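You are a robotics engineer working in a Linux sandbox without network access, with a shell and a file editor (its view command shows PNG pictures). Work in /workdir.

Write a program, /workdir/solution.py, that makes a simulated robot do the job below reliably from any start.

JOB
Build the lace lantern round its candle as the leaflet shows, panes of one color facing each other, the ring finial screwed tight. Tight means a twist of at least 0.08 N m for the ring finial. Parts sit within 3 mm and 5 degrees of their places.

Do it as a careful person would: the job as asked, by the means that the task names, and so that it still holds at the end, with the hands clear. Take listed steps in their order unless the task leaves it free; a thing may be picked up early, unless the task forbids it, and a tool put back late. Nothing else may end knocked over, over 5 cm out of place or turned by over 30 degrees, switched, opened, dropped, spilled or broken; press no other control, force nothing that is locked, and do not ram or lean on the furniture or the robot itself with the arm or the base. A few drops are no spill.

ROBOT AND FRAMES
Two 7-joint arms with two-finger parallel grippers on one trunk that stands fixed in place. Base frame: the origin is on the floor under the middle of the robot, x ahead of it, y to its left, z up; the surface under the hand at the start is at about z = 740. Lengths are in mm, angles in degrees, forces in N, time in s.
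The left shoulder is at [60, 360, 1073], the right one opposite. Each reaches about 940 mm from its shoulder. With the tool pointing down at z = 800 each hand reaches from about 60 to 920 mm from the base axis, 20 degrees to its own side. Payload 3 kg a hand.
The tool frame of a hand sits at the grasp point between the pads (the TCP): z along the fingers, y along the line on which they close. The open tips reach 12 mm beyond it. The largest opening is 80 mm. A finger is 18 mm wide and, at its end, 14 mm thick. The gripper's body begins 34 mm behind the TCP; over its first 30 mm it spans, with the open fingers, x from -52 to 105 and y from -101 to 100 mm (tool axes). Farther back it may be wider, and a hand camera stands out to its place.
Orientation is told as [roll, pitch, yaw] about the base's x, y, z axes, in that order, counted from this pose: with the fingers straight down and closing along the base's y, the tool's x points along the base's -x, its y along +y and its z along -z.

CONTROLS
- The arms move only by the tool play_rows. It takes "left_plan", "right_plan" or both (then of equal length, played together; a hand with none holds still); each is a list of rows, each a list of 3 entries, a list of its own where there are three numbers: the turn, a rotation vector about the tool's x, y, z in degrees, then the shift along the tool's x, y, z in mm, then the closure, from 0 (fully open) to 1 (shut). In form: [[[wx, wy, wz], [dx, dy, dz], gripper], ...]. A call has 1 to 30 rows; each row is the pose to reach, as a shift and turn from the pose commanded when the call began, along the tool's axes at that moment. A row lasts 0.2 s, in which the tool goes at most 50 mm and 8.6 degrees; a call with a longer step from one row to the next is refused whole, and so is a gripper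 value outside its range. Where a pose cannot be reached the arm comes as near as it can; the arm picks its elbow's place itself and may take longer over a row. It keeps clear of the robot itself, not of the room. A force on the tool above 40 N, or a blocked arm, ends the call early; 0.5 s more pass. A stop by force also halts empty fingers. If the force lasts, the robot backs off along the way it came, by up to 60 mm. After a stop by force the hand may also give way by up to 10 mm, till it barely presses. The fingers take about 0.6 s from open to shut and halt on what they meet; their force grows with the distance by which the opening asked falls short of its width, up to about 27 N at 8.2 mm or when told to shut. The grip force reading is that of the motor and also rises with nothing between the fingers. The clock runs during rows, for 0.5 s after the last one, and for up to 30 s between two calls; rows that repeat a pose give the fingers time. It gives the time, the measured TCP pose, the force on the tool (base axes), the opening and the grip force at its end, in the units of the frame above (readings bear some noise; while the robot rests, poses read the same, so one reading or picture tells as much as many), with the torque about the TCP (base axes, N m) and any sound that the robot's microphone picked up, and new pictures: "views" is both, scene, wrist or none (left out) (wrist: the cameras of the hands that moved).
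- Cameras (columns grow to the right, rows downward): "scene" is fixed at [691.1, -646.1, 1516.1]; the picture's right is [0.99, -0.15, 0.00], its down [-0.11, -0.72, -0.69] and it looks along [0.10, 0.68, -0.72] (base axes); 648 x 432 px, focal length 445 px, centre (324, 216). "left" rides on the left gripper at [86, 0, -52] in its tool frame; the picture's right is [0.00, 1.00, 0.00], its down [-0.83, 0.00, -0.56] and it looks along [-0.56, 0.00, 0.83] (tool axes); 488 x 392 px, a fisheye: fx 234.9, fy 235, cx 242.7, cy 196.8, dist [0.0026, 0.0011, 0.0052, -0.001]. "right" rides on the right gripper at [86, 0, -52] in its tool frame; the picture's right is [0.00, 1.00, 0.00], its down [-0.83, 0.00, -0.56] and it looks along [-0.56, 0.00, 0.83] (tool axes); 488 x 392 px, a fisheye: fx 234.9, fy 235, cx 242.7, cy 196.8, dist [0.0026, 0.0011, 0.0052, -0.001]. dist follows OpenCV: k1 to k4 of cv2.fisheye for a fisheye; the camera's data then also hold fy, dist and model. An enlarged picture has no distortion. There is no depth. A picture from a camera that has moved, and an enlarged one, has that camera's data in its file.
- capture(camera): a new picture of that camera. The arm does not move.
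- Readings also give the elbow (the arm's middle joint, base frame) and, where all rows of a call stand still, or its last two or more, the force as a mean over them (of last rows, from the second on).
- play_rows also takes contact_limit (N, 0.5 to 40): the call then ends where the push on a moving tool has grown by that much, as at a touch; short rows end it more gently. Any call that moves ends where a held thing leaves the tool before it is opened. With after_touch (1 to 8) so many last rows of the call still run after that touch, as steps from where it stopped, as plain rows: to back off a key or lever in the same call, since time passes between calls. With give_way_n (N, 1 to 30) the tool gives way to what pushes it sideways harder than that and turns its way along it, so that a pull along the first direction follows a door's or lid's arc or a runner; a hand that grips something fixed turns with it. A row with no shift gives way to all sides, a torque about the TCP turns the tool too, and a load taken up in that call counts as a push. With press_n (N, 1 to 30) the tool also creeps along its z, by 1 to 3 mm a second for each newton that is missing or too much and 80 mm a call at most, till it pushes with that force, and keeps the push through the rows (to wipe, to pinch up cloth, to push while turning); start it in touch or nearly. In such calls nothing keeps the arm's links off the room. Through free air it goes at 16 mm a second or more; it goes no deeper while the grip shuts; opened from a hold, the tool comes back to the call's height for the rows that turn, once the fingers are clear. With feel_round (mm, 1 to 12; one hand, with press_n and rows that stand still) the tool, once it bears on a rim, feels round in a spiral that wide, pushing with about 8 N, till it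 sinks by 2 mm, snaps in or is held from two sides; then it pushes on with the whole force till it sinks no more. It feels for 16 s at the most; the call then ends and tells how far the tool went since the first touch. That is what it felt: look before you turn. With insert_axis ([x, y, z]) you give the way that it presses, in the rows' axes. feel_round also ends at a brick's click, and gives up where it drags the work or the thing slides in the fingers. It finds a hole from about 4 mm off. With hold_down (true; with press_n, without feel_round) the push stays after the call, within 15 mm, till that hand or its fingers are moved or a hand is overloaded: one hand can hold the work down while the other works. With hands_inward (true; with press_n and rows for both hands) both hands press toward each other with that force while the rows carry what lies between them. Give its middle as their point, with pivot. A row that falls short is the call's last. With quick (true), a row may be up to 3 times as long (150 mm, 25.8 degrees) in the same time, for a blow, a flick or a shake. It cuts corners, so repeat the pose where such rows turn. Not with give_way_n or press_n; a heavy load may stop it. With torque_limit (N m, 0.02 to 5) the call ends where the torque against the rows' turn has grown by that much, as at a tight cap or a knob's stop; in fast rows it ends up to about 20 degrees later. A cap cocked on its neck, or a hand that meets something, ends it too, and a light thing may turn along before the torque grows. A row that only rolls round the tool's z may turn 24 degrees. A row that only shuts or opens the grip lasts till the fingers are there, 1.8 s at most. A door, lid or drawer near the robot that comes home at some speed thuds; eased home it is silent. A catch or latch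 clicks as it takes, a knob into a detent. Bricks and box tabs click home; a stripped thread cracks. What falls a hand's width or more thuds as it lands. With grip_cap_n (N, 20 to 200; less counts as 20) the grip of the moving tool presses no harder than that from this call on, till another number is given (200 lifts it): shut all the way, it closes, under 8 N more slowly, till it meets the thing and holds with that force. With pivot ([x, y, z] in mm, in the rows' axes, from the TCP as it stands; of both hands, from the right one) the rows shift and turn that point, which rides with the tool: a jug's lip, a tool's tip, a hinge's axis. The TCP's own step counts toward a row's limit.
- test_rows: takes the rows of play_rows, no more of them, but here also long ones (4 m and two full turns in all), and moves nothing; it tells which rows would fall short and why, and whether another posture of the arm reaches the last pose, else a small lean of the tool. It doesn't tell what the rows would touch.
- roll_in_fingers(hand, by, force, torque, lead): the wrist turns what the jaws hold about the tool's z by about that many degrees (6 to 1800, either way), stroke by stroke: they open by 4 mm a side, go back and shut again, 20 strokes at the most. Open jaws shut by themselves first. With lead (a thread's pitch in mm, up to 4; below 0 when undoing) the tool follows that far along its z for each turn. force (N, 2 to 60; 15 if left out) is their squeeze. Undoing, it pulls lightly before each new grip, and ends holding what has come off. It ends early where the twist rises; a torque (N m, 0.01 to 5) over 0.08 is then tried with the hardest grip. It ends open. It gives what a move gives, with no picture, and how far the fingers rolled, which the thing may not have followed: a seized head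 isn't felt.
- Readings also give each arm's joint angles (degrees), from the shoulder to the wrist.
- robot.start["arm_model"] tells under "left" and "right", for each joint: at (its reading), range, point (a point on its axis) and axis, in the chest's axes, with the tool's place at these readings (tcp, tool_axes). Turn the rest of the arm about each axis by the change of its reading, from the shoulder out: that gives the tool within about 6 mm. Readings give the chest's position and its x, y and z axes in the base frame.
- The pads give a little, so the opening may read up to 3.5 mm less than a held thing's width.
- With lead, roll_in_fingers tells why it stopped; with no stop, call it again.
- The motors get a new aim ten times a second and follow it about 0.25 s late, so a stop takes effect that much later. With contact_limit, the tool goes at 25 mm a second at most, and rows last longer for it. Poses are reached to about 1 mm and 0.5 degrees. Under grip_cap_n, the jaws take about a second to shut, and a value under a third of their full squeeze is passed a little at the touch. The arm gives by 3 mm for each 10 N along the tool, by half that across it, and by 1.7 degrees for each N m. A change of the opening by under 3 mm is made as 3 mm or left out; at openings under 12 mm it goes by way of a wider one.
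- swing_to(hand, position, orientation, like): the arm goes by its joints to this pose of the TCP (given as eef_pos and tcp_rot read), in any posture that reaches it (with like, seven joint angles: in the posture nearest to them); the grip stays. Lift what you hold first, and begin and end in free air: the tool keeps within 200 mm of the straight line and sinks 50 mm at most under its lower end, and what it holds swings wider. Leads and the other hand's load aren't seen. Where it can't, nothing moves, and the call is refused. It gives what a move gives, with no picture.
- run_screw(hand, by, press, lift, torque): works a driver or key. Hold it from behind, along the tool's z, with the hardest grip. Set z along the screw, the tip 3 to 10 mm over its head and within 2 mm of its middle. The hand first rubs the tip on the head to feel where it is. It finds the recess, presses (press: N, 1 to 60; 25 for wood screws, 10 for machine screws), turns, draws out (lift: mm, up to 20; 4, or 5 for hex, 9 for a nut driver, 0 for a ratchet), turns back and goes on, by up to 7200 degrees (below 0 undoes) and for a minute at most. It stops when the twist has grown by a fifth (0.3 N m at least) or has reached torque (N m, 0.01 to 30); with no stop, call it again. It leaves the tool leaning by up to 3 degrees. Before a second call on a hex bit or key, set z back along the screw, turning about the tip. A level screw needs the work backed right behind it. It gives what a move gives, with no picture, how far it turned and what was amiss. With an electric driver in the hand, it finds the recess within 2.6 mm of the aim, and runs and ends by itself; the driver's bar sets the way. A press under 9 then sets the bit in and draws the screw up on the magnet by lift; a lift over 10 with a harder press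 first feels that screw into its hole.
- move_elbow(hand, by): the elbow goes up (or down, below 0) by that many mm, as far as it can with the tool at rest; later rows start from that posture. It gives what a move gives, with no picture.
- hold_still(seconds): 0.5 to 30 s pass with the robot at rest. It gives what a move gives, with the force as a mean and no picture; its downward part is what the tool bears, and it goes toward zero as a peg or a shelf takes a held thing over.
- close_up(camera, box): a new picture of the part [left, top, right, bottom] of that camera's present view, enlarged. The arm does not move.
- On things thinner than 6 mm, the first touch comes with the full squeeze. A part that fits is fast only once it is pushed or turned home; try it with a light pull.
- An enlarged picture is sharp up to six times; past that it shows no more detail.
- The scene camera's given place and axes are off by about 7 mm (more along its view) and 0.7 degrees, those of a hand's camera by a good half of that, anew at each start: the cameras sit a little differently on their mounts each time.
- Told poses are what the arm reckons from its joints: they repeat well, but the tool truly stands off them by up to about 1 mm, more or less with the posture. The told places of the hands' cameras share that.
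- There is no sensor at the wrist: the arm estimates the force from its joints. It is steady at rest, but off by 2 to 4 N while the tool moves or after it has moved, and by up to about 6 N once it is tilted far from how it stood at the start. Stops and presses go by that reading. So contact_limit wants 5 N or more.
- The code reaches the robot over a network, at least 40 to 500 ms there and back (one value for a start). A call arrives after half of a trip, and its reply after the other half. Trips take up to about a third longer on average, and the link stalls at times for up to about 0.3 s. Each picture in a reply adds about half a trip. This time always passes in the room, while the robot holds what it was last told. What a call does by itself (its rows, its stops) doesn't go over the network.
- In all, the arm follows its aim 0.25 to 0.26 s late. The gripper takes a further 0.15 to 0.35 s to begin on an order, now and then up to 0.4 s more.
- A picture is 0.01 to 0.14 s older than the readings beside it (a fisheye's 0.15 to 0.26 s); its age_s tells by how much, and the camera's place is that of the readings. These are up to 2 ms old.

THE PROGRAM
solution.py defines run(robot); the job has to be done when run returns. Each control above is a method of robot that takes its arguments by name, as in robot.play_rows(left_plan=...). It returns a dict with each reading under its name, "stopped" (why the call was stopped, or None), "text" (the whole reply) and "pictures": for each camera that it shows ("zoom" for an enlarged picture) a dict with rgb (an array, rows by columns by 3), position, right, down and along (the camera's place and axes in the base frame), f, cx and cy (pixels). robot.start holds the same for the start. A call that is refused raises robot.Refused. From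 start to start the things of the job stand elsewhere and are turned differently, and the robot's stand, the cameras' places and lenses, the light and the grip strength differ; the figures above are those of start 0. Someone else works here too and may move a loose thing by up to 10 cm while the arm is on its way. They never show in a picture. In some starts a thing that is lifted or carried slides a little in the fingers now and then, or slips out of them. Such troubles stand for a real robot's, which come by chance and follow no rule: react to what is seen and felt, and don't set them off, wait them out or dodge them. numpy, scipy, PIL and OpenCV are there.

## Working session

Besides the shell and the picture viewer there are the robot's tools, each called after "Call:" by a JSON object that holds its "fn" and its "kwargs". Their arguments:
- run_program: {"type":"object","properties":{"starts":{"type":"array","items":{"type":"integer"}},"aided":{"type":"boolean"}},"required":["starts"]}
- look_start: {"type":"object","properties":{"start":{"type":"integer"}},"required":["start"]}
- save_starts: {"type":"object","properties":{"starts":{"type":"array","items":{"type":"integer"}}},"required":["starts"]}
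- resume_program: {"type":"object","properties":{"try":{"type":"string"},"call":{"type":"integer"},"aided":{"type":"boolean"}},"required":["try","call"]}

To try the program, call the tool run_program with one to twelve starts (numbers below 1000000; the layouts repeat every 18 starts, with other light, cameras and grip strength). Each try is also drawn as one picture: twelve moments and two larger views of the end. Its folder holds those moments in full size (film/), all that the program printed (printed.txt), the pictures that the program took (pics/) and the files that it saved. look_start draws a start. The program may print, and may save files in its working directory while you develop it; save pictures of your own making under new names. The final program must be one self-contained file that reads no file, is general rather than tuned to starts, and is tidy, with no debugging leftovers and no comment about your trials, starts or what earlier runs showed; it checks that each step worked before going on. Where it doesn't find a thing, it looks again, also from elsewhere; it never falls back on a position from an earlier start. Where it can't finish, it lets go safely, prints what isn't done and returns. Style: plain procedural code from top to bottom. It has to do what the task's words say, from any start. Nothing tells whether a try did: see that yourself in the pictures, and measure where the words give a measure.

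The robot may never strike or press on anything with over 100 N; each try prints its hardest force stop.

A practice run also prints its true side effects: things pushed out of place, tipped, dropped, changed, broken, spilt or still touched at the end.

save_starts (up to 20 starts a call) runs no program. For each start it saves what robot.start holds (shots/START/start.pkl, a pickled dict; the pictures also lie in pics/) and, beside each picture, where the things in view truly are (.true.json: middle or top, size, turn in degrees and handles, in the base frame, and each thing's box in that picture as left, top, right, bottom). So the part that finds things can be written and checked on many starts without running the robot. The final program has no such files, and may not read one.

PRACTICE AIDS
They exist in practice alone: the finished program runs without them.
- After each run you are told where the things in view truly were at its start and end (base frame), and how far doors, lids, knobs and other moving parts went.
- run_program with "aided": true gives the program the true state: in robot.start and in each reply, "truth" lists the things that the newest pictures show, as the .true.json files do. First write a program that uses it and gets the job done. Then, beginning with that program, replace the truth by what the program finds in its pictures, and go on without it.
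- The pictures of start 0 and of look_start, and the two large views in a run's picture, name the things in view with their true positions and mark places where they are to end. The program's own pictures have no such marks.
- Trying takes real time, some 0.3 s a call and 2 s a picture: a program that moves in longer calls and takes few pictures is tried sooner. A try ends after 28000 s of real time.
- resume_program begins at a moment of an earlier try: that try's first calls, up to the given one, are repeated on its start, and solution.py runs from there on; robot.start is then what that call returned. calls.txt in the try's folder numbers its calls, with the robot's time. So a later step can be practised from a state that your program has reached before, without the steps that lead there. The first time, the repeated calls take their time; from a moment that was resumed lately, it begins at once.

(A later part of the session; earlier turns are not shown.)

```bash
cd /workdir; cat src/g_steps.py
```

```text
# ---------------------------------------------------------------- taking and setting down

def holds(hand):
    return GRIPPED[hand] - 3.5 < width(hand) < GRIPPED[hand] + 1.5


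def check_held(hand):
    if not holds(hand):
        raise Trouble("the %s is no longer in the fingers" % HELD[hand][0])


def see_held(hand, views):
    """Measures how the held part sits in the fingers; tells whether it could be made out."""
    check_held(hand)
    (name, held), tool = HELD[hand], AT[hand]
    moves = nudges(tool, span(7.5, 1.5), [0], np.arange(-9, 26, 1.5), [0], span(20, 2), [0])
    pose, share = best_fit(views, shape(name), tool @ held, (3, 1, 3, 1, 4, 1.5), things(name), tool, moves)
    if share > 0.3:
        HELD[hand] = name, inv(tool) @ pose
        note(hand, tool)
    return share > 0.3


def grip(name, choice):
    """Closes a hand on a part as planned, after two looks on the way; gives the hand."""
    if not choice:
        raise Trouble("no hand gets at the " + name)
    hand, grasp, size, opening, _ = choice
    TRIED.append((name, hand, grasp))
    stand_by(OTHER[hand])
    OPENING[hand], GRIPPED[hand], planned = opening, size, WORLD[name]
    for height, radius in ((50, 12), (27, 4)):
        travel(hand, raised(WORLD[name] @ grasp, height))
        sight(hand, name, WORLD[name], radius)
        if gap(planned, WORLD[name])[0] > 14:
            raise Trouble("the %s has moved" % name)
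    tool = WORLD[name] @ grasp
    tool = raised(tool, max(0, TABLE + 2.7 - carry(tool, FINGER_POINTS)[:, 2].min()))
    go(hand, raised(tool, 25), speed=60)
    if feel(hand, tool, 25) > 3:
        raise Trouble("the fingers met something on their way to the " + name)
    jaws(hand, 0)
    if not holds(hand):
        jaws(hand, opening)
        raise Trouble("the fingers missed the " + name)
    HELD[hand], ROUTE[name] = (name, inv(squared(inv(WORLD[name]) @ AT[hand]))), [WORLD[name]]
    return hand


def take(name, choice):
    hand = grip(name, choice)
    go(hand, raised(AT[hand], 22), speed=50)
    check_held(hand)
    return hand


def let_go(hand, wider=12, rise=45):
    jaws(hand, GRIPPED[hand] + wider)
    del HELD[hand]
    go(hand, in_reach(hand, raised(AT[hand], rise)), speed=100)


def set_down(hand, goal):
    name = HELD[hand][0]
    ROUTE[name].append(goal)
    travel(hand, raised(goal, 22) @ inv(HELD[hand][1]))
    see_held(hand, [photo(hand, corners(name, WORLD[name]), 16)])
    go(hand, raised(goal, 18) @ inv(HELD[hand][1]), speed=60)
    left = feel(hand, raised(goal, 0.3) @ inv(HELD[hand][1]), 14)
    check_held(hand)
    if left > 6:
        raise Trouble("the %s met something on its way down" % name)
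    let_go(hand, 14)
    sight(hand, name, goal)


def goal_for(hand, goals):
    """The best of these poses for the part that a hand holds, or None."""
    name, held = HELD[hand]
    return best_goal(hand, name, inv(held), min(80, GRIPPED[hand] + 12), goals)[1]


def put_back(hand):
    """Sets the held part down where it came from, or else on a free spot."""
    name = HELD[hand][0]
    for goals in (ROUTE[name][:1], parking_places(name, [])):
        goal = goal_for(hand, goals)
        if goal is not None:
            return set_down(hand, goal)
    raise Trouble("there is no place for the " + name)


def hand_over(giver):
    """Passes a part that was lying to the other hand, which takes it by its top; gives that hand."""
    taker, name = OTHER[giver], HELD[giver][0]
    offer, grasp, GRIPPED[taker], OPENING[taker] = meeting(giver)
    travel(giver, offer)
    for back, slide in ((80, 15), (28, 3)):
        go(taker, WORLD[name] @ grasp @ move(z=-back))
        check_held(giver)
        view = photo(taker, corners(name, WORLD[name]), 12 + slide)
        moves = nudges(AT[giver], span(min(slide, 6), 1.5), span(3, 1.5), span(slide, 1.5), [0],
                       span(min(3 * slide, 21), 3), [0])
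        pose, share = best_fit([view], shape(name), WORLD[name], (2, 2, 2, 2, 3, 0.7),
                               [(finger_model(width(giver)), AT[giver])], AT[giver], moves)
        if share < 0.3:
            raise Trouble("the %s can't be made out in the other hand" % name)
        HELD[giver], WORLD[name] = (name, inv(AT[giver]) @ pose), pose
    go(taker, WORLD[name] @ grasp @ move(z=-25), speed=60)
    feel(taker, WORLD[name] @ grasp, 25)
    jaws(taker, 0)
    if not holds(taker):
        raise Trouble("the %s was missed in passing it on" % name)
    del HELD[giver]
    HELD[taker] = name, inv(AT[taker]) @ WORLD[name]
    jaws(giver, GRIPPED[giver] + 16)
    go(giver, AT[giver] @ move(z=-70), speed=120)
    stand_by(giver)
    return taker


def plan_shift(name, places):
    for grasps, k in itertools.product((None, other_grasps(name)), range(0, len(places), 10)):
        choice = plan(name, [goal for place in places[k:k + 10] for goal in alike(name, place)], grasps)
        if choice:
            return choice
    return None


def shift(name, places):
    """Moves a part to the first of these places that a hand can bring it to; tells whether there was one."""
    choice = plan_shift(name, places)
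    if choice:
        set_down(take(name, choice), choice[-1])
        TRIED.pop()
    return bool(choice)


def park(name, site, keep_off=()):
    """Moves a part to where it is out of the lantern's way and easy to take later; tells whether it could."""
    places = parking_places(name, [(MODELS["tower"], site), *keep_off])
    for limit in (2.5, 7):
        if shift(name, list(itertools.islice((place for place in places if handy(name, place, site, limit)), 40))):
            return True
    return False


def unblock(name, site):
    """Moves away a neighbour that keeps the hands from a part; tells whether there was one."""
    grasps = usual_grasps(name) + other_grasps(name)
    for other in sorted(set(MOVABLE) & set(WORLD) - {name}, key=lambda other: gap(WORLD[other], WORLD[name])[0])[:3]:
        pose = WORLD.pop(other)
        choice = plan(name, None, grasps)
        WORLD[other] = pose
        if choice and park(other, site, [(HAND, WORLD[name] @ choice[1])]):
            return True
    return False


# ---------------------------------------------------------------- putting parts in their seats

FITS = {                               # seats on the plinth, what forms them, and above a seat: mouth and letting go
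    "socket": ([move(z=6)], "plinth", 14, 0.7),
    "candle": ([move(z=10)], "socket", 26, 0.7),
    "post": ([move(x, y, 6) for x, y, _ in POCKETS], "plinth", 14, 0.5),
    "teal": ([quarter @ move(42, 0, 20) for quarter in QUARTERS], "post", 122, 31),
    "pink": ([quarter @ move(42, 0, 20) for quarter in QUARTERS], "post", 122, 31),
    "frame": ([move(z=130)], "post", 12, 0.5),
    "roof": ([move(z=139)], "frame", 9, 0.5),
    "finial": ([move(z=190.7)], "roof", 9.5, 5)}


def free_seats(name):
    """The seats still open to a part; a pane goes opposite one of its own colour and beside the others."""
    seats = FITS[kind(name)][0]
    for other, taken in SEATED.items():
        if kind(name) == kind(other) == "post":
            seats = [seat for seat in seats if gap(seat, taken)[0] > 10]
        elif {kind(name), kind(other)} <= {"teal", "pink"}:
            apart = 84 if kind(name) == kind(other) else 59
            seats = [seat for seat in seats if abs(gap(seat, taken)[0] - apart) < 10]
    return seats


def join_lantern(name, seat):
    """From now on the part is looked for and kept clear of as a piece of the lantern."""
    SEATED[name] = seat
    del WORLD[name]
    top = [other for other in SEATED if other in ("plinth", "frame", "roof")][-1]
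    MODELS["lantern"] = model([placed(seat, shape(other)["edges"]) for other, seat in SEATED.items()],
                              [carry(seat, solid) for other, seat in SEATED.items() for solid in shape(other)["solids"]],
                              period=360, colour=shape(top)["colour"], spots=carry(SEATED[top], shape(top)["spots"]))


def see_lantern(views, radius):
    pose = move(*WORLD["lantern"][:2, 3], TABLE) @ spin(z=yaw_of(WORLD["lantern"]))
    moves = nudges(pose, span(radius, 1.5), span(radius, 1.5), [0], [0], [0], span(radius / 2, 1.5))
    pose, share = best_fit(views, shape("lantern"), pose, (3, 3, 0.7, 0.02, 0.02, 2), things("lantern"), pose, moves)
    if share < 0.35:
        raise Trouble("the lantern is not where it stood")
    WORLD["lantern"] = pose


def mates_of(name, seat):
    return [other for other in SEATED if kind(other) == FITS[kind(name)][1] and norm((SEATED[other] - seat)[:2, 3]) < 65]


def see_seat(views, name, seat):
    """Where a seat truly is, going by the tops of the parts that form it."""
    base, meant, seen = WORLD["lantern"], [], []
    for mate in mates_of(name, seat):
        others = things("lantern") + [(shape(other), base @ pose) for other, pose in SEATED.items() if other != mate]
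        spread = (0.4, 0.4, 0.2, 0.5, 0.5, 1) if kind(mate) == "post" else (1, 1, 0.5, 0.1, 0.1, 1)
        pose = fit(views, shape(mate), base @ SEATED[mate], spread, others, reaches=(1.6, 1.0, 0.6, 0.6))[0]
        top = oblong(5, 5, shape(mate)["corners"][:, 2].max())
        meant.append(carry(base @ SEATED[mate], top))
        seen.append(carry(pose, top))
    meant, seen = np.vstack(meant), np.vstack(seen)
    turn = np.angle(np.vdot((meant - meant.mean(0)) @ [1, 1j, 0], (seen - seen.mean(0)) @ [1, 1j, 0]), deg=True)
    return move(*seen.mean(0)) @ spin(z=turn) @ move(*-meant.mean(0)) @ base @ seat


def line_up(hand, name, seat):
    """Brings the held part right over the mouth of its seat, by pictures that show both; gives the seat's pose."""
    mouth = FITS[kind(name)][2]
    travel(hand, raised(WORLD["lantern"] @ seat, mouth + 26) @ inv(HELD[hand][1]))
    for k in range(5):
        mates = np.vstack([corners(mate, WORLD["lantern"] @ SEATED[mate]) for mate in mates_of(name, seat)])
        whole = np.r_[corners(name, WORLD[name]), mates if k else corners("lantern", WORLD["lantern"])]
        views = [photo(hand, whole)]
        if k and kind(name) == "post":
            views.append(photo(hand, carry(WORLD["lantern"] @ seat, block((-22, 22), (-22, 22), (14, 45)))))
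        if not see_held(hand, views):
            raise Trouble("the %s can't be made out in the fingers" % name)
        see_lantern(views, 3 if k else 9)
        place = see_seat(views, name, seat)
        distance, angle = gap(WORLD[name], raised(place, mouth + 5))
        go(hand, raised(place, mouth + 5) @ inv(HELD[hand][1]), speed=60)
        if distance < 1.2 and angle < 1:
            break
    return place


def feel_round(hand):
    """Lets the held part feel round on a rim under a light push; gives the level shift that came of it."""
    start = told(hand)
    play({hand: [AT[hand]] * 3}, press_n=8, feel_round=3, insert_axis=(-UP @ AT[hand][:3, :3]).tolist())
    note(hand, told(hand))
    return move(*(AT[hand] - start)[:2, 3])


def insert(hand, name, seat):
    """Lowers the held part into its seat; where it lands on the rim, it is lined up anew and then feels its way."""
    _, _, mouth, release = FITS[kind(name)]
    ROUTE[name] += [raised(WORLD["lantern"] @ seat, height) for height in (0, max(release, mouth - 5))]
    for k in range(4):
        tool = line_up(hand, name, seat) @ inv(HELD[hand][1])
        go(hand, raised(tool, mouth + 4), speed=60)
        entered = feel(hand, raised(tool, max(release, mouth - 7)), 9) < 2
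        check_held(hand)
        if k and not entered:
            tool = feel_round(hand) @ tool
            entered = (AT[hand] - tool)[2, 3] < mouth - 3.5
        if entered and ((AT[hand] - tool)[2, 3] < release or feel(hand, raised(tool, release), 20) < 3):
            return
        go(hand, raised(tool, mouth + 10), speed=60)
    raise Trouble("the %s does not go into its seat" % name)


def see_seated(hand, name, seat):
    """Looks how a part that was let go sits in the lantern."""
    view = photo(hand, np.r_[corners("lantern", WORLD["lantern"]), corners(name, WORLD["lantern"] @ seat)])
    WORLD[name] = WORLD["lantern"] @ seat
    see_lantern([view], 3)
    place = WORLD["lantern"] @ seat
    WORLD[name], share = fit([view], shape(name), place, (1.5, 1.5, 1.5, 1, 1, 2), things(name), place)
    if share < 0.35:
        raise Trouble("the %s is not seen in its seat" % name)


def seats_taken(name, slack=0.0):
    """The free seat that a part sits in, or at most slack above, as a list."""
    period, seats = shape(name)["period"] * (name != "finial"), []
    for seat in free_seats(name):
        off = inv(WORLD["lantern"] @ seat) @ WORLD[name]
        yaw = (yaw_of(off) + period / 2) % period - period / 2 if period else 0
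        distance = norm(off[:3, 3] - UP * np.clip(off[2, 3], 0, slack))
        if distance < 2.5 + slack / 3 and max(lean_of(off), abs(yaw)) < 3.5 + slack / 2:
            seats.append(seat)
    return seats


def bring_to_seat(name):
    """Takes a part, unless it is held already, and lowers it into a free seat; gives the hand and the seat."""
    release = FITS[kind(name)][3]
    goals = [goal for seat in free_seats(name) for goal in alike(name, raised(WORLD["lantern"] @ seat, release))]
    hand, goal = next(iter(HELD), None), None
    if not hand:
        for _ in range(4):
            choice = plan(name, goals if upright(name) else None)
            if choice or not (park(name, WORLD["lantern"]) or unblock(name, WORLD["lantern"])):
                break
        hand, goal = take(name, choice), choice[-1]
        if goal is None:
            hand = hand_over(hand)
    goal = goal_for(hand, goals) if goal is None else goal
    if goal is None:
        raise Trouble("the %s hand can't bring the %s to its seat" % (hand, name))
    seat = raised(inv(WORLD["lantern"]) @ goal, -release)
    insert(hand, name, seat)
    return hand, seat


def fit_part(name):
    if not seats_taken(name):
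        hand, seat = bring_to_seat(name)
        let_go(hand)
        see_seated(hand, name, seat)
    if not seats_taken(name):
        raise Trouble("the %s does not sit in its place" % name)
    join_lantern(name, seats_taken(name)[0])


# ---------------------------------------------------------------- the finial

THREAD, PITCH = 6.0, 1.0
PLAY = 4.5                             # how far the roof turns before the plinth follows


def see_turned(hand):
    """Looks at the lantern under the hand; gives how far it has turned clockwise since it was last seen."""
    before = WORLD["lantern"]
    view = photo(hand, carry(before, drum(70, 90, 190)))
    moves = nudges(before, span(4, 2), span(4, 2), [0], [0], [0], np.arange(-70, 19, 2))
    pose, share = best_fit([view], shape("lantern"), before, (3, 3, 1, 0.3, 0.3, 2), things("lantern"), before, moves)
    if share < 0.3:
        raise Trouble("the lantern can't be made out under the hand")
    WORLD["lantern"] = move(*pose[:2, 3], TABLE) @ spin(z=yaw_of(pose))
    return -yaw_of(inv(before) @ pose)


def turn_about(hand, axis, angle, sink=0.0):
    """Turns the hand clockwise about an upright axis, sinking evenly."""
    parts = np.linspace(0, 1, int(abs(angle) / 16) + 3)[1:]
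    path = [axis @ move(z=-sink * s) @ spin(z=-angle * s) @ inv(axis) @ AT[hand] for s in parts]
    stopped = play({hand: path})
    if stopped and stopped != SHORT:
        raise Trouble("the turning hand was stopped: " + stopped)
    note(hand, path[-1])


def regrip(hand, axis):
    """Lets go of the ring, goes back half a turn and grips it again across its middle."""
    held = HELD[hand][1]
    slid = held[2, 3] - GRIPS["finial"][2][2] - 6
    jaws(hand, 48)
    HELD[hand] = "finial", move(z=-slid) @ held
    turn_about(hand, axis, -180, slid)
    jaws(hand, 0)
    if not holds(hand):
        raise Trouble("the finial's ring was missed")


def screw_tight(hand, free):
    """Screws the finial down till it drags the whole lantern round on the mat, which takes about 0.2 N m.

    The first free degrees go in long strokes.
    """
    axis, turned, dragged = move(*WORLD["finial"][:3, 3]), 0.0, 0.0
    while dragged < PLAY + 8:
        if turned > 360 * (THREAD / PITCH + 3):
            raise Trouble("the finial does not get tight")
        if twist(hand, AT[hand]) < -85:
            regrip(hand, axis)
        angle = min(max(free - turned, 30), twist(hand, AT[hand]) + 100)
        turn_about(hand, axis, angle, PITCH * angle / 360)
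        turned += angle
        dragged += see_turned(hand)
    turn_about(hand, axis, 10, 0.8)
    see_turned(hand)
    turn_about(hand, axis, -PLAY, -0.8)


def fit_finial(name):
    """Sets the finial on the roof's stud, unless it is there already, and screws it tight."""
    if seats_taken(name, THREAD):
        hand, free = grip(name, plan(name)), 0
    else:
        hand, free = bring_to_seat(name)[0], 360 * (THREAD / PITCH - 0.6)
    try:
        screw_tight(hand, free)
        yaw = yaw_of(inv(WORLD["lantern"]) @ WORLD[name]) - PLAY
    finally:
        let_go(hand, 38, 30)
    seat = FITS[name][0][0] @ spin(z=yaw)
    see_seated(hand, name, seat)
    if not seats_taken(name):
        raise Trouble("the finial is not down on the roof")
    join_lantern(name, seat)


# ---------------------------------------------------------------- the job

def set_out_plinth(name):
    """Puts the plinth where both hands reach it, after clearing that spot."""
    site = lantern_sites()[0]
    for other in MOVABLE:
        if site_gap(other, WORLD[other], site) < (35 if other == "finial" else 8):
            park(other, site)
    if not shift(name, [site]):
        raise Trouble("no hand gets at the plinth")
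    WORLD["lantern"] = WORLD[name]
    join_lantern(name, np.eye(4))


def keep_handy(name):
    """Moves a part that will be hard to get at once the lantern is tall."""
    if not handy(name, WORLD[name], WORLD["lantern"]):
        park(name, WORLD["lantern"])


def free_hands():
    """Backs the hands away from the work, the empty ones first, and forgets what they have lost."""
    for hand in sorted(HANDS, key=lambda hand: hand in HELD):
        note(hand, told(hand))
        if hand not in HELD and OPENING[hand] == 0:
            jaws(hand, width(hand) + 12)
        away = raised(AT[hand], 50) if hand in HELD else AT[hand] @ move(z=-50)
        if AT[hand][2, 3] < 1060:
            play({hand: way(hand, AT[hand], in_reach(hand, away), 60)})
        if hand in HELD and not holds(hand):
            name = HELD.pop(hand)[0]
            WORLD[name] = ROUTE[name][0]


def recover(keep):
    """After a mishap: looks where everything is now, and sets a held part down.

    The part named keep stays in the hand, provided it is held by its top.
    """
    free_hands()
    held = [name for name, _ in HELD.values()]
    find([name for name in sorted(WORLD, key="lantern".__ne__) if "colour" in shape(name) and name not in held])
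    for hand, (name, pose) in list(HELD.items()):
        stand_by(OTHER[hand])
        if name != keep or pose[2, 2] > -0.8:
            put_back(hand)


def attempt(step, name):
    """Does a step of the job; after a mishap it puts things straight and tries again."""
    for k in range(8):
        try:
            if k:
                recover(name if step in (fit_part, fit_finial) and k % 3 else None)
            return step(name)
        except Trouble as trouble:
            print("Setback with the %s: %s." % (name, trouble))
    raise Trouble("no way on with the " + name)


def lower_and_release(hand):
    """Lowers the held part right where it is, till it rests on something."""
    name = HELD[hand][0]
    feel(hand, raised(AT[hand], TABLE - corners(name, WORLD[name])[:, 2].min()))
    let_go(hand)


def withdraw():
    """Sets down what is still held and takes the hands clear, as far as that goes."""
    for hand in sorted(HANDS, key=lambda hand: hand in HELD):
        for step in (put_back, lower_and_release, stand_by):
            try:
                if hand in HELD or step is stand_by:
                    step(hand)
            except Trouble as trouble:
                print("In clearing the %s hand: %s." % (hand, trouble))


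STEPS = [(set_out_plinth, "plinth"), (keep_handy, "finial"), (fit_part, "socket"), (fit_part, "candle"),
         (keep_handy, "roof"), (keep_handy, "frame"), *[(fit_part, "post %d" % k) for k in range(4)],
         (fit_part, "teal 0"), (fit_part, "pink 0"), (fit_part, "teal 1"), (fit_part, "pink 1"),
         (fit_part, "frame"), (fit_part, "roof"), (fit_finial, "finial")]


def run(robot):
    wake(robot)
    try:
        survey()
        for step, name in STEPS:
            attempt(step, name)
        print("The lantern is built and its finial is tight.")
    except Trouble as trouble:
        undone = [name for step, name in STEPS if step is not keep_handy and name not in SEATED]
        print("Stopped: %s. Not fitted: %s." % (trouble, ", ".join(undone)))
        free_hands()
    withdraw()
```

```bash
cd /workdir; cat mk.sh dev/dbg.py dev/off.py dev/ed.py dev/odd.py dev/x1.py; ls dev runs; df -h . | tail -1; nproc
```

```text
#!/bin/bash
cd /workdir; cat src/*.py "$@" > solution.py; python3 -m py_compile solution.py && echo built


# ---- development hooks
import pickle as _pk, time as _tm, sys as _sys
np.set_printoptions(precision=2,suppress=True,linewidth=200)
_N=[0]; _T0=_tm.time(); _LOG=open('log.txt','w')
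def log(*a):
    _print(f"[{LINK.get('calls',0)} {LINK.get('t',0):.0f}s]",*a,file=_LOG,flush=True)
def six(p): return np.r_[p[:3,3],turn_of(p)].round(1)
def state():
    return dict(WORLD=dict(WORLD),HELD=dict(HELD),SEATED=dict(SEATED),EYE=dict(EYE),TINT=dict(TINT),MAT=dict(MAT),OPENING=dict(OPENING),BIAS=dict(BIAS),GRIPPED=dict(GRIPPED),ROUTE={k:list(v) for k,v in ROUTE.items()},leaflet=MODELS.get('leaflet'))
_photo=photo
def photo(hand,points,margin=4.0,tag=None):
    before=AT[hand]
    v=_photo(hand,points,margin); _N[0]+=1; v['n']=_N[0]
    tag=tag or _sys._getframe(1).f_code.co_name
    if tag=='inspect': tag=_sys._getframe(2).f_code.co_name
    d=inv(before)@AT[hand]
    _pk.dump(dict(v,image=v['image'].astype('uint8'),eye=EYE[hand],truth=LINK.get('truth'),cmd=before,state=state(),call=LINK['calls']),open(f'v{_N[0]:03d}_{tag}.pkl','wb'))
    log(' photo',_N[0],tag,hand[0],'f',round(v['f']),'track',six(d))
    return v
_call=call
def call(control,**a):
    r=_call(control,**a); LINK['calls']=LINK.get('calls',0)+1
    if r.get('truth'): LINK['truth']=r['truth']
    if 't' in r: LINK['t']=r['t']
    LINK['text']=r['text']
    heard=[l for l in r['text'].split('\n') if 'heard' in l or 'sound' in l]
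    if r.get('stopped') or heard: log('  STOP',control,r.get('stopped'),heard,[LINK[h+'_contact_force'] for h in HANDS])
    return r
_KEY={'candle':'votive','frame':'crown','post':'grooved','teal':'teal lace','pink':'pink lace','lantern':'plinth','postrack':'post stand','panerack':'pane stand'}
def true(name):
    return [t for t in LINK.get('truth') or [] if _KEY.get(kind(name),kind(name)) in t['name']]
def err(name,pose):
    T=true(name)
    if not T: return ''
    own={'lantern':'plinth','postrack':'poststand','panerack':'panestand'}.get(name,name)
    c=corners(own,pose); c=(c.min(0)+c.max(0))/2
    t=min(T,key=lambda t:norm(c-t['centre'])); return f"err {(c-t['centre']).round(1)} yaw {(yaw_of(pose)-t['yaw']+45)%90-45:.1f} tilt {lean_of(pose):.1f}/{t['tilt']}"
def _wrap(fn,after,before=None):
    f=globals()[fn]
    def g(*a,**k):
        if before: before(*a,**k)
        try: r=f(*a,**k)
        except Trouble as e:
            log('  TROUBLE in',fn,e); raise
        if after: after(r,*a,**k)
        return r
    globals()[fn]=g
_SH=[0]
_wrap('fit',lambda r,*a,**k:_SH.__setitem__(0,round(r[1],2)))
_wrap('refine',lambda r,v,n,p,rad:log('  refine',n,'share',_SH[0],'sure',round(r[1],2),'moved',np.round(gap(p,r[0]),1),err(n,r[0])))
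_wrap('calibrate',lambda r,h,tilt=None:log('calibrate',h,r,tilt,np.r_[(inv(MOUNT)@EYE[h])[:3,3],turn_of(inv(MOUNT)@EYE[h])]))
_H=[None]
_wrap('see_held',lambda r,h,v:log('  held',HELD[h][0],_SH[0],'change',six(HELD[h][1]@inv(_H[0])),err(HELD[h][0],WORLD[HELD[h][0]])),lambda h,v:_H.__setitem__(0,HELD[h][1]))
_wrap('see_lantern',lambda r,v,rad:log('  lantern',_SH[0],WORLD['lantern'][:3,3],round(yaw_of(WORLD['lantern']),1),err('lantern',WORLD['lantern'])))
_wrap('see_seat',lambda r,v,n,s:log('  seat',_SH[0],six(inv(WORLD['lantern']@s)@r),'part off',six(inv(r)@WORLD[n])))
_wrap('feel',lambda r,h,g,*a,**k:log('  feel left',round(r,1),'F',LINK[h+'_contact_force']))
_wrap('jaws',lambda r,h,o:log('  jaws',h,o,'->',r))
_wrap('see_seated',lambda r,h,n,s:log('  seated',_SH[0],six(inv(WORLD['lantern']@s)@WORLD[n]),err(n,WORLD[n])))
def _save(tag):
    _pk.dump(state(),open(f"s{LINK.get('calls',0):04d}_{tag.replace(' ','')}.pkl",'wb')); log('=====',tag,'real',round(_tm.time()-_T0))
_wrap('attempt',None,lambda s,n:s is not keep_handy and _save(n))
_wrap('recover',lambda r,k:_save('recovered'),lambda k:(log('RECOVER',k),_save('mishap')))
_wrap('feel_round',lambda r,h:log('  FEELROUND',six(r),[l for l in LINK['text'].split('\n') if 'felt' in l or 'sank' in l][:1]))
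_wrap('park',None,lambda n,*a:log('== park',n))
_wrap('take',lambda r,n,c:log('  took',n,r,'lean',round(lean_of(AT[r]@DOWN)),'spare',round(spare(r,AT[r]))))
_wrap('go',None); _wrap('withdraw',lambda r:_save('end'))
def resume(robot,path):
    st=dict(robot.start); st['pictures']={h:robot.capture(camera=h)['pictures'][h] for h in HANDS}
    class Rb: pass
    rb=Rb(); rb.start=st; wake(rb); LINK['robot']=robot
    import glob
    f=glob.glob(f'/workdir/runs/{path}*')[0]; st=_pk.load(open(f,'rb'))
    st=st.get('state',st)
    for k in ('WORLD','HELD','SEATED','EYE','TINT','MAT','OPENING','BIAS'): globals()[k].clear(); globals()[k].update(st[k])
    GRIPPED.update(st.get('GRIPPED',{})); ROUTE.update(st.get('ROUTE',{}))
    if st['leaflet']: MODELS['leaflet']=st['leaflet']
    if SEATED:
        n=list(SEATED)[-1]; WORLD[n]=0; join_lantern(n,SEATED[n])
    call('capture',camera='scene')
_wrap('hand_over',lambda r,g:_save('handed'),lambda g:log('== hand over',g))
_wrap('best_fit',lambda r,v,so,p,*a:(_SH.__setitem__(0,round(r[1],2)), _sys._getframe(2).f_code.co_name=='hand_over' and log('  seen',_SH[0],six(inv(p)@r[0]))))
_wrap('see_turned',lambda r,h:log('  turned',np.round(r,1),_SH[0],'twist',round(twist(h,AT[h])),[(t['centre'],t['yaw'],t['tilt']) for n in ('finial','roof','plinth') for t in true(n)],'F',LINK[h+'_contact_force']))
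_print=print
def print(*a):
    _print(f"[{LINK.get('calls',0)}]",*[str(x)[:150] for x in a]); log('PRINT',*a)
def go_on(robot,path,first,mishap=False):
    resume(robot,path)
    for h in HANDS: note(h,AT[h])
    try:
        k=[n for s,n in STEPS if s is not keep_handy or n==first]
        rest=STEPS[[i for i,(s,n) in enumerate(STEPS) if n==first and s is not keep_handy][0]:]
        if mishap: recover(first)
        for s,n in rest: attempt(s,n)
        print('built')
    except Trouble as e: print('Stopped',e); free_hands()
    withdraw()
import sys,pickle,glob,time
sys.path.insert(0,'/workdir/dev')
for _f in sorted(glob.glob('/workdir/src/*.py')): exec(compile(open(_f).read(),_f,'exec'))
from mont import mont
np.set_printoptions(precision=2,suppress=True,linewidth=200)
EYE.update(left=MOUNT,right=MOUNT)
def load(f):
    v=pickle.load(open(glob.glob(f)[0],'rb'))
    if 'pic' in v:
        p=v['pic']; return dict(image=p['rgb'].astype('f4'),f=p['f'],hand='right',tool=camera_pose(p)@inv(MOUNT),centre=np.array([p['cx'],p['cy']])-.5,width=80)
    v['image']=v['image'].astype('f4'); return v
def draw(v,items,k=1.5,text=None):
    im=cv2.resize(v['image'][:,:,::-1].astype('uint8'),None,fx=k,fy=k,interpolation=cv2.INTER_CUBIC)
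    for solid,pose,others in items:
        r=sightings(v,solid,pose,others,.6)
        e=(r[:,:3]*r[:,3:6]).sum(1)-r[:,6]
        for u,ok in zip(project(v,r[:,:3]),(r[:,8]>0)&(abs(e)<2.5*r[:,7])):
            cv2.circle(im,tuple((((u+.5)*k-.5)*16).astype(int)),14,(0,255,0) if ok else (0,0,255),-1,cv2.LINE_AA,4)
    if text: cv2.putText(im,text,(4,14),0,.5,(0,255,255),1)
    return im
def tpose(t): return move(t['centre'][0],t['centre'][1],t['foot_top_z'][0])@spin(z=t['yaw'])
def show(p): return np.r_[p[:3,3],turn_of(p)]
def replay(views):
    global photo
    L=list(views)
    def photo(hand,*a,**k):
        v=L.pop(0); AT[hand]=v['tool']; return v
def restore(st):
    for k in ('WORLD','HELD','SEATED','EYE','TINT','MAT','OPENING','BIAS'): globals()[k].clear(); globals()[k].update(st[k])
    GRIPPED.update(st.get('GRIPPED',{})); ROUTE.update(st.get('ROUTE',{}))
    if st['leaflet']: MODELS['leaflet']=st['leaflet']
    if SEATED:
        n=list(SEATED)[-1]; WORLD[n]=0; join_lantern(n,SEATED[n])
def pic(run,n):
    v=load(f'/workdir/runs/{run}*/v{n:03d}_*'); restore(v['state']); return v
def maskim(v,k=1):
    im=np.zeros(v['image'].shape,'u1')
    for n,c in (('mat',(120,60,30)),('white',(255,255,255)),('brown',(30,70,140)),('gold',(0,160,200)),('yellow',(0,255,255)),('teal',(200,200,0)),('pink',(180,80,255))): im[colours(v)[n]]=c
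    return cv2.resize(im,None,fx=k,fy=k,interpolation=0)
def sub(f,a,b,n=1):
    f='/workdir/src/'+[x for x in __import__('os').listdir('/workdir/src') if x.startswith(f)][0]
    s=open(f).read(); assert a in s,(f,a); open(f,'w').write(s.replace(a,b) if n==0 else s.replace(a,b,n))
def cut(f,a,b,new):
    """replace from the start of a up to the start of b"""
    f='/workdir/src/'+[x for x in __import__('os').listdir('/workdir/src') if x.startswith(f)][0]
    s=open(f).read(); i=s.index(a); j=s.index(b,i+1) if b else len(s); open(f,'w').write(s[:i]+new+s[j:])
import sys,re,glob
import numpy as np
for d in sorted(glob.glob('/workdir/runs/'+sys.argv[1]+'*')):
    print('##',d.split('/')[-1], open(d+'/printed.txt').read().strip()[:300].replace('\n',' | '))
    for l in open(d+'/log.txt'):
        m=re.search(r'held .* change \[(.*?)\]',l); show=False
        if m:
            c=np.array(m.group(1).split(),float); show=abs(c[:3]).max()>2.5 or abs(c[3:]).max()>5 or float(l.split(' change')[0].split()[-1])<0.6
        m=re.search(r'refine .* sure (\S+) moved \[(.*?)\]',l)
        if m: c=np.array(m.group(2).split(),float); show=c[0]>8 or float(m.group(1))<0.45
        m=re.search(r'seated (\S+) \[(.*?)\]',l)
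        if m: c=np.array(m.group(2).split(),float); show=abs(c[:3]).max()>1.5 or abs(c[3:5]).max()>1.5 or float(m.group(1))<0.7
        m=re.search(r'  lantern (\S+) ',l)
        if m: show=float(m.group(1))<0.55
        m=re.search(r'feel left (\S+)',l)
        if m: show=float(m.group(1))>1.95
        if show or 'STOP' in l or 'TROUBLE in go' in l or 'RECOVER' in l: print('  ',l.strip()[:170])
def run(robot):
    import glob
    left=robot.start['left_gripper_width']<30
    h='left' if left else 'right'
    run_,call_=('029_start14',133) if left else ('029_start1',57)
    f=[f for f in sorted(glob.glob(f'/workdir/runs/{run_}/v*.pkl')) if _pk.load(open(f,'rb'))['call']<=call_][-1]
    resume(robot,f.split('runs/')[1]); name=HELD[h][0]; note(h,AT[h])
    def tr(): call('capture',camera='scene'); return [(t['centre'],t['tilt']) for t in true(name)+true('plinth') if abs(t['centre'][0]-WORLD[name][0,3])<70 and abs(t['centre'][1]-WORLD[name][1,3])<70]
    print(name,six(WORLD[name]),tr())
    r=call('play_rows',**{h+'_plan':[[[0,0,0],[0,0,0],1.0]]*3},press_n=8,feel_round=3,insert_axis=(AT[h][:3,:3].T@-UP).tolist())
    print(r['stopped']); print([l for l in r['text'].split('\n') if not l.startswith(('left_','right_','chest'))]); print(six(inv(AT[h])@told(h)),LINK[h+'_contact_force'],tr())
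dev:
base0.py
col.py
dbg.py
ed.py
eye0.pkl
eyes.pkl
lay.py
lay2.py
m1.py
m2.py
m3.py
m4.py
meas.py
mock.py
mont.py
odd.py
off.py
opt.py
shape.py
t1.py
t2.py
t3.py
t4.py
t5.py
t6.py
t7.py
x1.py
xlib.py

runs:
002_start0
003_start0
004_start0
005_start0
006_start0
006_start13
007_start18
007_start19
007_start20
007_start21
007_start22
007_start23
007_start24
007_start25
007_start26
007_start27
007_start28
007_start29
008_start0
009_start0
010_start0
011_start0
012_start0
013_start0
014_start0
015_start0
016_start0
017_start0
018_start30
018_start31
018_start32
018_start33
018_start34
018_start35
019_start0
020_start0
021_start0
022_start0
023_start0
024_start0
025_start0
026_start0
027_start0
028_start1
028_start11
028_start13
028_start14
028_start2
028_start5
029_start1
029_start11
029_start13
029_start14
030_start1
031_start14
033_start37
033_start39
033_start40
033_start42
033_start43
033_start44
033_start45
033_start46
033_start47
033_start48
033_start51
033_start53
/dev/vda        252G  5.0G   77G   7% /
2
```

```bash
cd /workdir/runs/033_start42; cat printed.txt | head -40; head -120 log.txt | cut -c1-170
```

```text
[87] Setback with the candle: the candle does not sit in its place.
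[139] Setback with the candle: the fingers missed the candle.
[305] Setback with the pink 0: no hand gets at the pink 0.
[342] Setback with the pink 0: no hand gets at the pink 0.
[378] Setback with the pink 0: no hand gets at the pink 0.
[414] Setback with the pink 0: no hand gets at the pink 0.
[556] Setback with the finial: the finial is not where it should be.
[591] Setback with the finial: the finial is not where it should be.
[626] Setback with the finial: the finial is not where it should be.
[662] Setback with the finial: the finial is not where it should be.
[697] Setback with the finial: the finial is not where it should be.
[733] Setback with the finial: the finial is not where it should be.
[758] Setback with the finial: the hands did not get to their lookouts.
[782] Setback with the finial: the hands did not get to their lookouts.
[782] Stopped: no way on with the finial. Not fitted: finial.
[1 0s]  photo 1 calibrate l f 745 track [-0.1  0.2  0.1 -0.  -0.   0. ]
[2 0s]  photo 2 calibrate l f 745 track [ 0.  -0.1  0.   0.   0.  -0. ]
[2 0s] calibrate left True None [ 1.06  1.85 -1.89 -0.    0.16  0.36]
[3 0s]  photo 3 calibrate r f 745 track [ 0.  0.  0.  0.  0. -0.]
[4 0s]  photo 4 calibrate r f 745 track [-0. -0. -0. -0. -0.  0.]
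[4 0s] calibrate right True None [-2.15 -4.6  -0.32  0.13 -0.   -0.12]
[8 7s]  photo 5 wide_views l f 290 track [ 0.4  1.   0.1  0.1 -0.1  0.2]
[9 7s]  photo 6 wide_views r f 289 track [ 0.4 -0.   0.7  0.1 -0.1  0.1]
[10 7s]  photo 7 weigh l f 996 track [ 0.2 -0.1 -0.   0.  -0.   0. ]
[10 7s]   refine plinth share 0.89 sure 0.89 moved [1.1 0. ] err [-0.9  0.2 -0.8] yaw 0.4 tilt 0.0/0
[11 7s]  photo 8 weigh l f 1046 track [ 0. -0.  0.  0.  0. -0.]
[11 7s]   refine frame share 0.98 sure 0.98 moved [1.  0.1] err [-0.8 -0.  -0.8] yaw 0.1 tilt 0.0/0
[12 7s]  photo 9 weigh r f 1150 track [ 0.  -0.  -0.1 -0.  -0.   0. ]
[12 7s]   refine roof share 0.85 sure 0.85 moved [0.3 0. ] err [2.  0.8 0.2] yaw -0.5 tilt 0.0/0
[13 7s]  photo 10 weigh l f 701 track [-0. -0. -0. -0. -0.  0.]
[13 7s]   refine postrack share 0.9 sure 0.88 moved [0.5 0. ] err [-0.2 -0.2 -0.3] yaw 0.5 tilt 0.1/0
[14 7s]  photo 11 weigh r f 795 track [0. 0. 0. 0. 0. 0.]
[14 7s]   refine panerack share 0.85 sure 0.81 moved [0.6 0. ] err [ 1.8 -0.1  0.2] yaw 0.1 tilt 0.0/0
[15 7s]  photo 12 weigh l f 1722 track [ 0. -0.  0.  0. -0.  0.]
[15 7s]   refine candle share 0.91 sure 0.91 moved [0.7 0. ] err [-1.7 -0.9 -0.3] yaw 11.0 tilt 0.0/0
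[16 7s]  photo 13 weigh r f 1655 track [ 0. -0.  0.  0.  0.  0.]
[16 7s]   refine socket share 0.95 sure 0.95 moved [0.1 0. ] err [ 3.2  1.1 -0. ] yaw -24.0 tilt 0.0/0
[17 7s]  photo 14 weigh l f 1725 track [ 0.  0.  0.  0.  0. -0.]
[17 7s]   refine finial share 0.58 sure 0.57 moved [4.  8.2] err [ 1.2 -1.2  4.3] yaw -1.8 tilt 104.1/104
[18 7s]  photo 15 weigh r f 1104 track [-0. -0. -0.  0. -0.  0.]
[18 7s]   refine finial share 0.75 sure 0.66 moved [0.8 1.7] err [6.2 0.1 4.2] yaw -0.8 tilt 103.4/104
[21 62s]  photo 16 level l f 622 track [-0.7 -0.4  0.7 -0.   0.3 -0.3]
[21 62s]   refine plinth share 0.99 sure 0.99 moved [1. 0.] err [-0.5 -0.1 -1.6] yaw 0.4 tilt 0.0/0
[22 62s]  photo 17 calibrate l f 780 track [-0.  -0.  -0.2  0.  -0.  -0. ]
[23 62s]  photo 18 calibrate l f 760 track [ 0. -0.  0.  0.  0.  0.]
[23 62s] calibrate left True [ 0.09  0.17 -0.  ] [ 0.78  2.1  -2.01  0.16  0.27  0.35]
[26 72s]  photo 19 level r f 671 track [ 0.2  1.   0.1 -0.   0.  -0. ]
[26 72s]   refine plinth share 1.0 sure 1.0 moved [2.4 0.3] err [ 1.1  1.3 -0.1] yaw 0.1 tilt 0.0/0
[27 72s]  photo 20 calibrate r f 722 track [ 0.  -0.1 -0.2  0.  -0.   0. ]
[28 72s]  photo 21 calibrate r f 752 track [ 0.   0.  -0.1  0.  -0.   0. ]
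[28 72s] calibrate right True [-0.01  0.48  0.  ] [-1.99 -3.84 -0.69  0.62 -0.05 -0.06]
[28 72s] ===== plinth real 337
[31 83s]  photo 22 sight r f 333 track [ 0.2 -0.1 -0.1  0.1 -0.1  0.1]
[31 83s]   refine plinth share 0.99 sure 0.97 moved [1.  0.4] err [-1.   1.  -0.4] yaw 0.0 tilt 0.0/0
[33 85s]  photo 23 sight r f 301 track [-0.4 -0.4  0.2  0.1 -0.1 -0.3]
[33 85s]   refine plinth share 1.0 sure 0.95 moved [0.3 0. ] err [-1.2  1.2 -0.6] yaw -0.0 tilt 0.0/0
[35 89s]   feel left 1.3 F [-0.8, -0.9, -0.3]
[36 91s]   jaws right 0 -> 34.3
[37 92s]   took plinth right lean 0 spare 39
[39 97s]  photo 24 set_down r f 192 track [ 0.4  0.1 -0.3  0.4  0.2 -0.2]
[39 97s]   held plinth 0.99 change [-0.3  0.3  0.   0.4 -0.2  0.1] err [-1.2  1.7 -0.3] yaw -0.9 tilt 0.7/1
[41 101s]   feel left 0.4 F [-1.7, -1.4, -0.4]
[42 102s]   jaws right 48.5 -> 48.2
[44 104s]  photo 25 sight r f 312 track [ 0.2 -0.8  0.2 -0.1 -0.3  0.4]
[44 104s]   refine plinth share 1.0 sure 0.97 moved [0.6 0.4] err [-0.6  1.4 -0.2] yaw -0.4 tilt 0.0/0
[44 104s] == park finial
[44 104s] ===== socket real 419
[46 127s]  photo 26 sight r f 708 track [-0.4 -0.7 -0.7 -0.3 -0.1  0.1]
[46 127s]   refine socket share 0.96 sure 0.96 moved [4. 0.] err [-0.7  1.8 -0.2] yaw -24.0 tilt 0.0/0
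[48 129s]  photo 27 sight r f 832 track [-0.6  0.3  0.6  0.4 -0.1  0.2]
[48 129s]   refine socket share 0.98 sure 0.98 moved [0.4 0. ] err [-0.8  1.8 -0.6] yaw -24.0 tilt 0.0/0
[50 132s]   feel left 0.7 F [-1.1, -0.3, -0.1]
[51 134s]   jaws right 0 -> 47.2
[52 136s]   took socket right lean 10 spare 30
[54 142s]  photo 28 line_up r f 355 track [ 0.7 -0.4  0.6  0.2  0.2 -0.3]
[54 142s]   held socket 0.98 change [-1.1  0.2 -0.   0.4 -0.1  0.2] err [-0.1  1.5  0.1] yaw -23.1 tilt 0.6/1
[54 142s]   lantern 0.97 [656.44 -36.79 739.42] -72.3 err [-0.6  0.2 -0.6] yaw -0.3 tilt 0.0/0
[54 142s]   seat 0.98 [-0.  0. -0. -0. -0.  0.] part off [-1.3 -0.4 39.7  0.6  0.2  0.2]
[56 144s]  photo 29 line_up r f 309 track [ 0.1  0.  -0.4  0.   0.   0.4]
[56 144s]   held socket 0.97 change [ 0.5 -0.  -0.3  0.   0.4  0. ] err [-0.7  1.7  0.2] yaw -23.6 tilt 0.4/0
[56 144s]   lantern 0.95 [656.36 -36.21 740.02] -72.3 err [-0.6  0.8  0. ] yaw -0.3 tilt 0.0/0
[56 144s]   seat 0.96 [ 0. -0. -0.  0. -0. -0.] part off [ 0.9  0.8 19.2  0.3 -0.3 -0.3]
[58 145s]  photo 30 line_up r f 308 track [ 0.   0.5  0.1  0.2 -0.1 -0.2]
[58 145s]   held socket 0.93 change [ 0.1  0.  -0.  -0.1  0.1 -0. ] err [-1.2  0.9  0. ] yaw -23.1 tilt 0.1/0
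[58 145s]   lantern 0.91 [656.41 -36.55 739.75] -72.3 err [-0.6  0.5 -0.3] yaw -0.3 tilt 0.0/0
[58 145s]   seat 0.91 [-0. -0. -0.  0. -0. -0.] part off [ 0.  -0.7 19.3  0.1  0.1  0.2]
[61 150s]   feel left 0.7 F [-1.8, -1.0, 0.3]
[62 152s]   feel left 1.0 F [-0.9, 0.3, -0.1]
[63 153s]   jaws right 60 -> 60.4
[65 155s]  photo 31 see_seated r f 384 track [-0.4 -0.9 -0.2 -0.2 -0.1  0. ]
[65 155s]   lantern 0.98 [656.81 -36.39 739.64] -72.3 err [-0.2  0.6 -0.4] yaw -0.3 tilt 0.0/0
[65 155s]   seated 0.99 [-0.7  0.3  0.3 -0.   0.1 -0. ] err [-0.5  0.9 -0.1] yaw -23.3 tilt 0.1/0
[65 155s] ===== candle real 503
[68 168s]  photo 32 sight l f 708 track [ 1.1  0.6 -0.4  0.   0.1  0.1]
[68 168s]   refine candle share 0.9 sure 0.9 moved [3.  5.1] err [ 0.4  1.3 -0.7] yaw 16.1 tilt 0.0/0
[70 170s]  photo 33 sight l f 844 track [-0.5 -0.5  0.2 -0.1  0.2  0.2]
[70 170s]   refine candle share 0.92 sure 0.91 moved [0.3 4.8] err [ 0.5  1.5 -0.9] yaw 20.9 tilt 0.0/0
[72 174s]   feel left 0.7 F [0.1, 0.8, -1.0]
[73 176s]   jaws left 0 -> 35.6
[74 178s]   took candle left lean 0 spare 77
[76 183s]  photo 34 line_up l f 434 track [-0.6  1.5 -0.6 -0.  -0.1  0.1]
[76 183s]   held candle 0.93 change [-2.3  0.1  1.8  0.3 -1.2  0. ] err [ 0.2 -0.2 -3. ] yaw 20.5 tilt 1.3/0
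[76 183s]   lantern 0.88 [656.9  -36.97 737.93] -72.0 err [-0.1  0.  -2.1] yaw 0.0 tilt 0.0/0
[76 183s]   seat 0.92 [ 0.7 -0.5  0.2  0.   0.   0. ] part off [-1.1 -3.2 52.3 -1.   0.9 -0.5]
[78 185s]  photo 35 line_up l f 642 track [ 0.2 -0.1 -0.5  0.  -0.1 -0.3]
[78 185s]   held candle 0.96 change [ 0. -0. -0. -0.  0. -0.] err [-0.5 -0.7 -2.8] yaw 21.3 tilt 0.1/1
[78 185s]   lantern 0.82 [657.69 -36.62 738.47] -72.9 err [ 0.7  0.4 -1.5] yaw -0.9 tilt 0.0/0
[78 185s]   seat 0.95 [-0.1 -0.1 -0.2  0.   0.   0. ] part off [-0.1  0.1 31.3 -0.1  0.   1.2]
[80 187s]  photo 36 line_up l f 642 track [-0.2 -0.1 -0.3  0.3  0.3 -0.2]
[80 187s]   held candle 0.97 change [-0.1 -0.   0.  -0.   0.1  0. ] err [-0.4 -0.9 -2.9] yaw 21.3 tilt 0.5/2
[80 187s]   lantern 0.89 [657.69 -36.89 738.51] -73.0 err [ 0.7  0.1 -1.5] yaw -1.0 tilt 0.0/0
[80 187s]   seat 1.0 [-0.  -0.  -0.1 -0.   0.   0. ] part off [-0.1  0.3 31.1  0.5  0.1  0.4]
[83 192s]   feel left 0.7 F [1.1, 0.7, -1.7]
[84 194s]   feel left 0.6 F [0.3, 1.5, 0.0]
[85 195s]   jaws left 48.6 -> 48.8
[87 196s]  photo 37 see_seated l f 510 track [ 0.6  0.   0.5 -0.1 -0.   0.1]
[87 196s]   lantern 0.9 [656.89 -36.88 737.58] -72.0 err [-0.1  0.1 -2.4] yaw 0.0 tilt 0.0/0
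[87 196s]   seated 0.73 [ 0.4 -1.2 -2.4  0.3 -0.9 -0. ] err [-0.1 -1.7 -5.2] yaw 22.0 tilt 1.0/0
[87 196s] PRINT Setback with the candle: the candle does not sit in its place.
[87 196s] RECOVER candle
[87 196s] ===== mishap real 595
[92 206s]  photo 38 wide_views l f 290 track [ 0.4 -0.1  0.1  0.1 -0.2  0.1]
[93 206s]  photo 39 wide_views r f 291 track [ 0.4 -0.6  0.  -0.2 -0.3  0.3]
[94 206s]  photo 40 weigh r f 1049 track [ 0. -0.  0. -0.  0.  0.]
[94 206s]   refine lantern share 0.93 sure 0.91 moved [1.3 0.4] err [ 0.6  1.  -1.9] yaw -0.4 tilt 0.0/0
[95 206s]  photo 41 weigh l f 1048 track [-0.  -0.2  0.1 -0.   0.   0. ]
[95 206s]   refine frame share 0.99 sure 0.99 moved [1.2 0. ] err [-1.6  0.5 -1.5] yaw 0.1 tilt 0.0/0
[96 206s]  photo 42 weigh r f 1151 track [-0.  -0.   0.1 -0.  -0.   0. ]
[96 206s]   refine roof share 0.88 sure 0.88 moved [3.  0.1] err [-1.   0.6 -0.1] yaw -0.6 tilt 0.0/0
[97 206s]  photo 43 weigh r f 1387 track [-0.  0.  0. -0. -0.  0.]
[97 206s]   refine candle share 0.87 sure 0.87 moved [4.8 3.1] err [ 1.2  2.8 -5.1] yaw 18.9 tilt 1.0/0
[98 206s]  photo 44 weigh l f 1719 track [-0. -0. -0.  0. -0. -0.]
[98 206s]   refine finial share 0.24 sure 0.04 moved [16.8 11.2] err [-3.  -9.7  4.3] yaw -12.0 tilt 104.1/104
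[99 206s]  photo 45 weigh l f 1746 track [ 0. -0.  0. -0.  0.  0.]
[99 206s]   refine post 0 share 0.79 sure 0.78 moved [1.8 0.7] err [-2.5  0.3 -0.3] yaw 1.0 tilt 0.5/0
```

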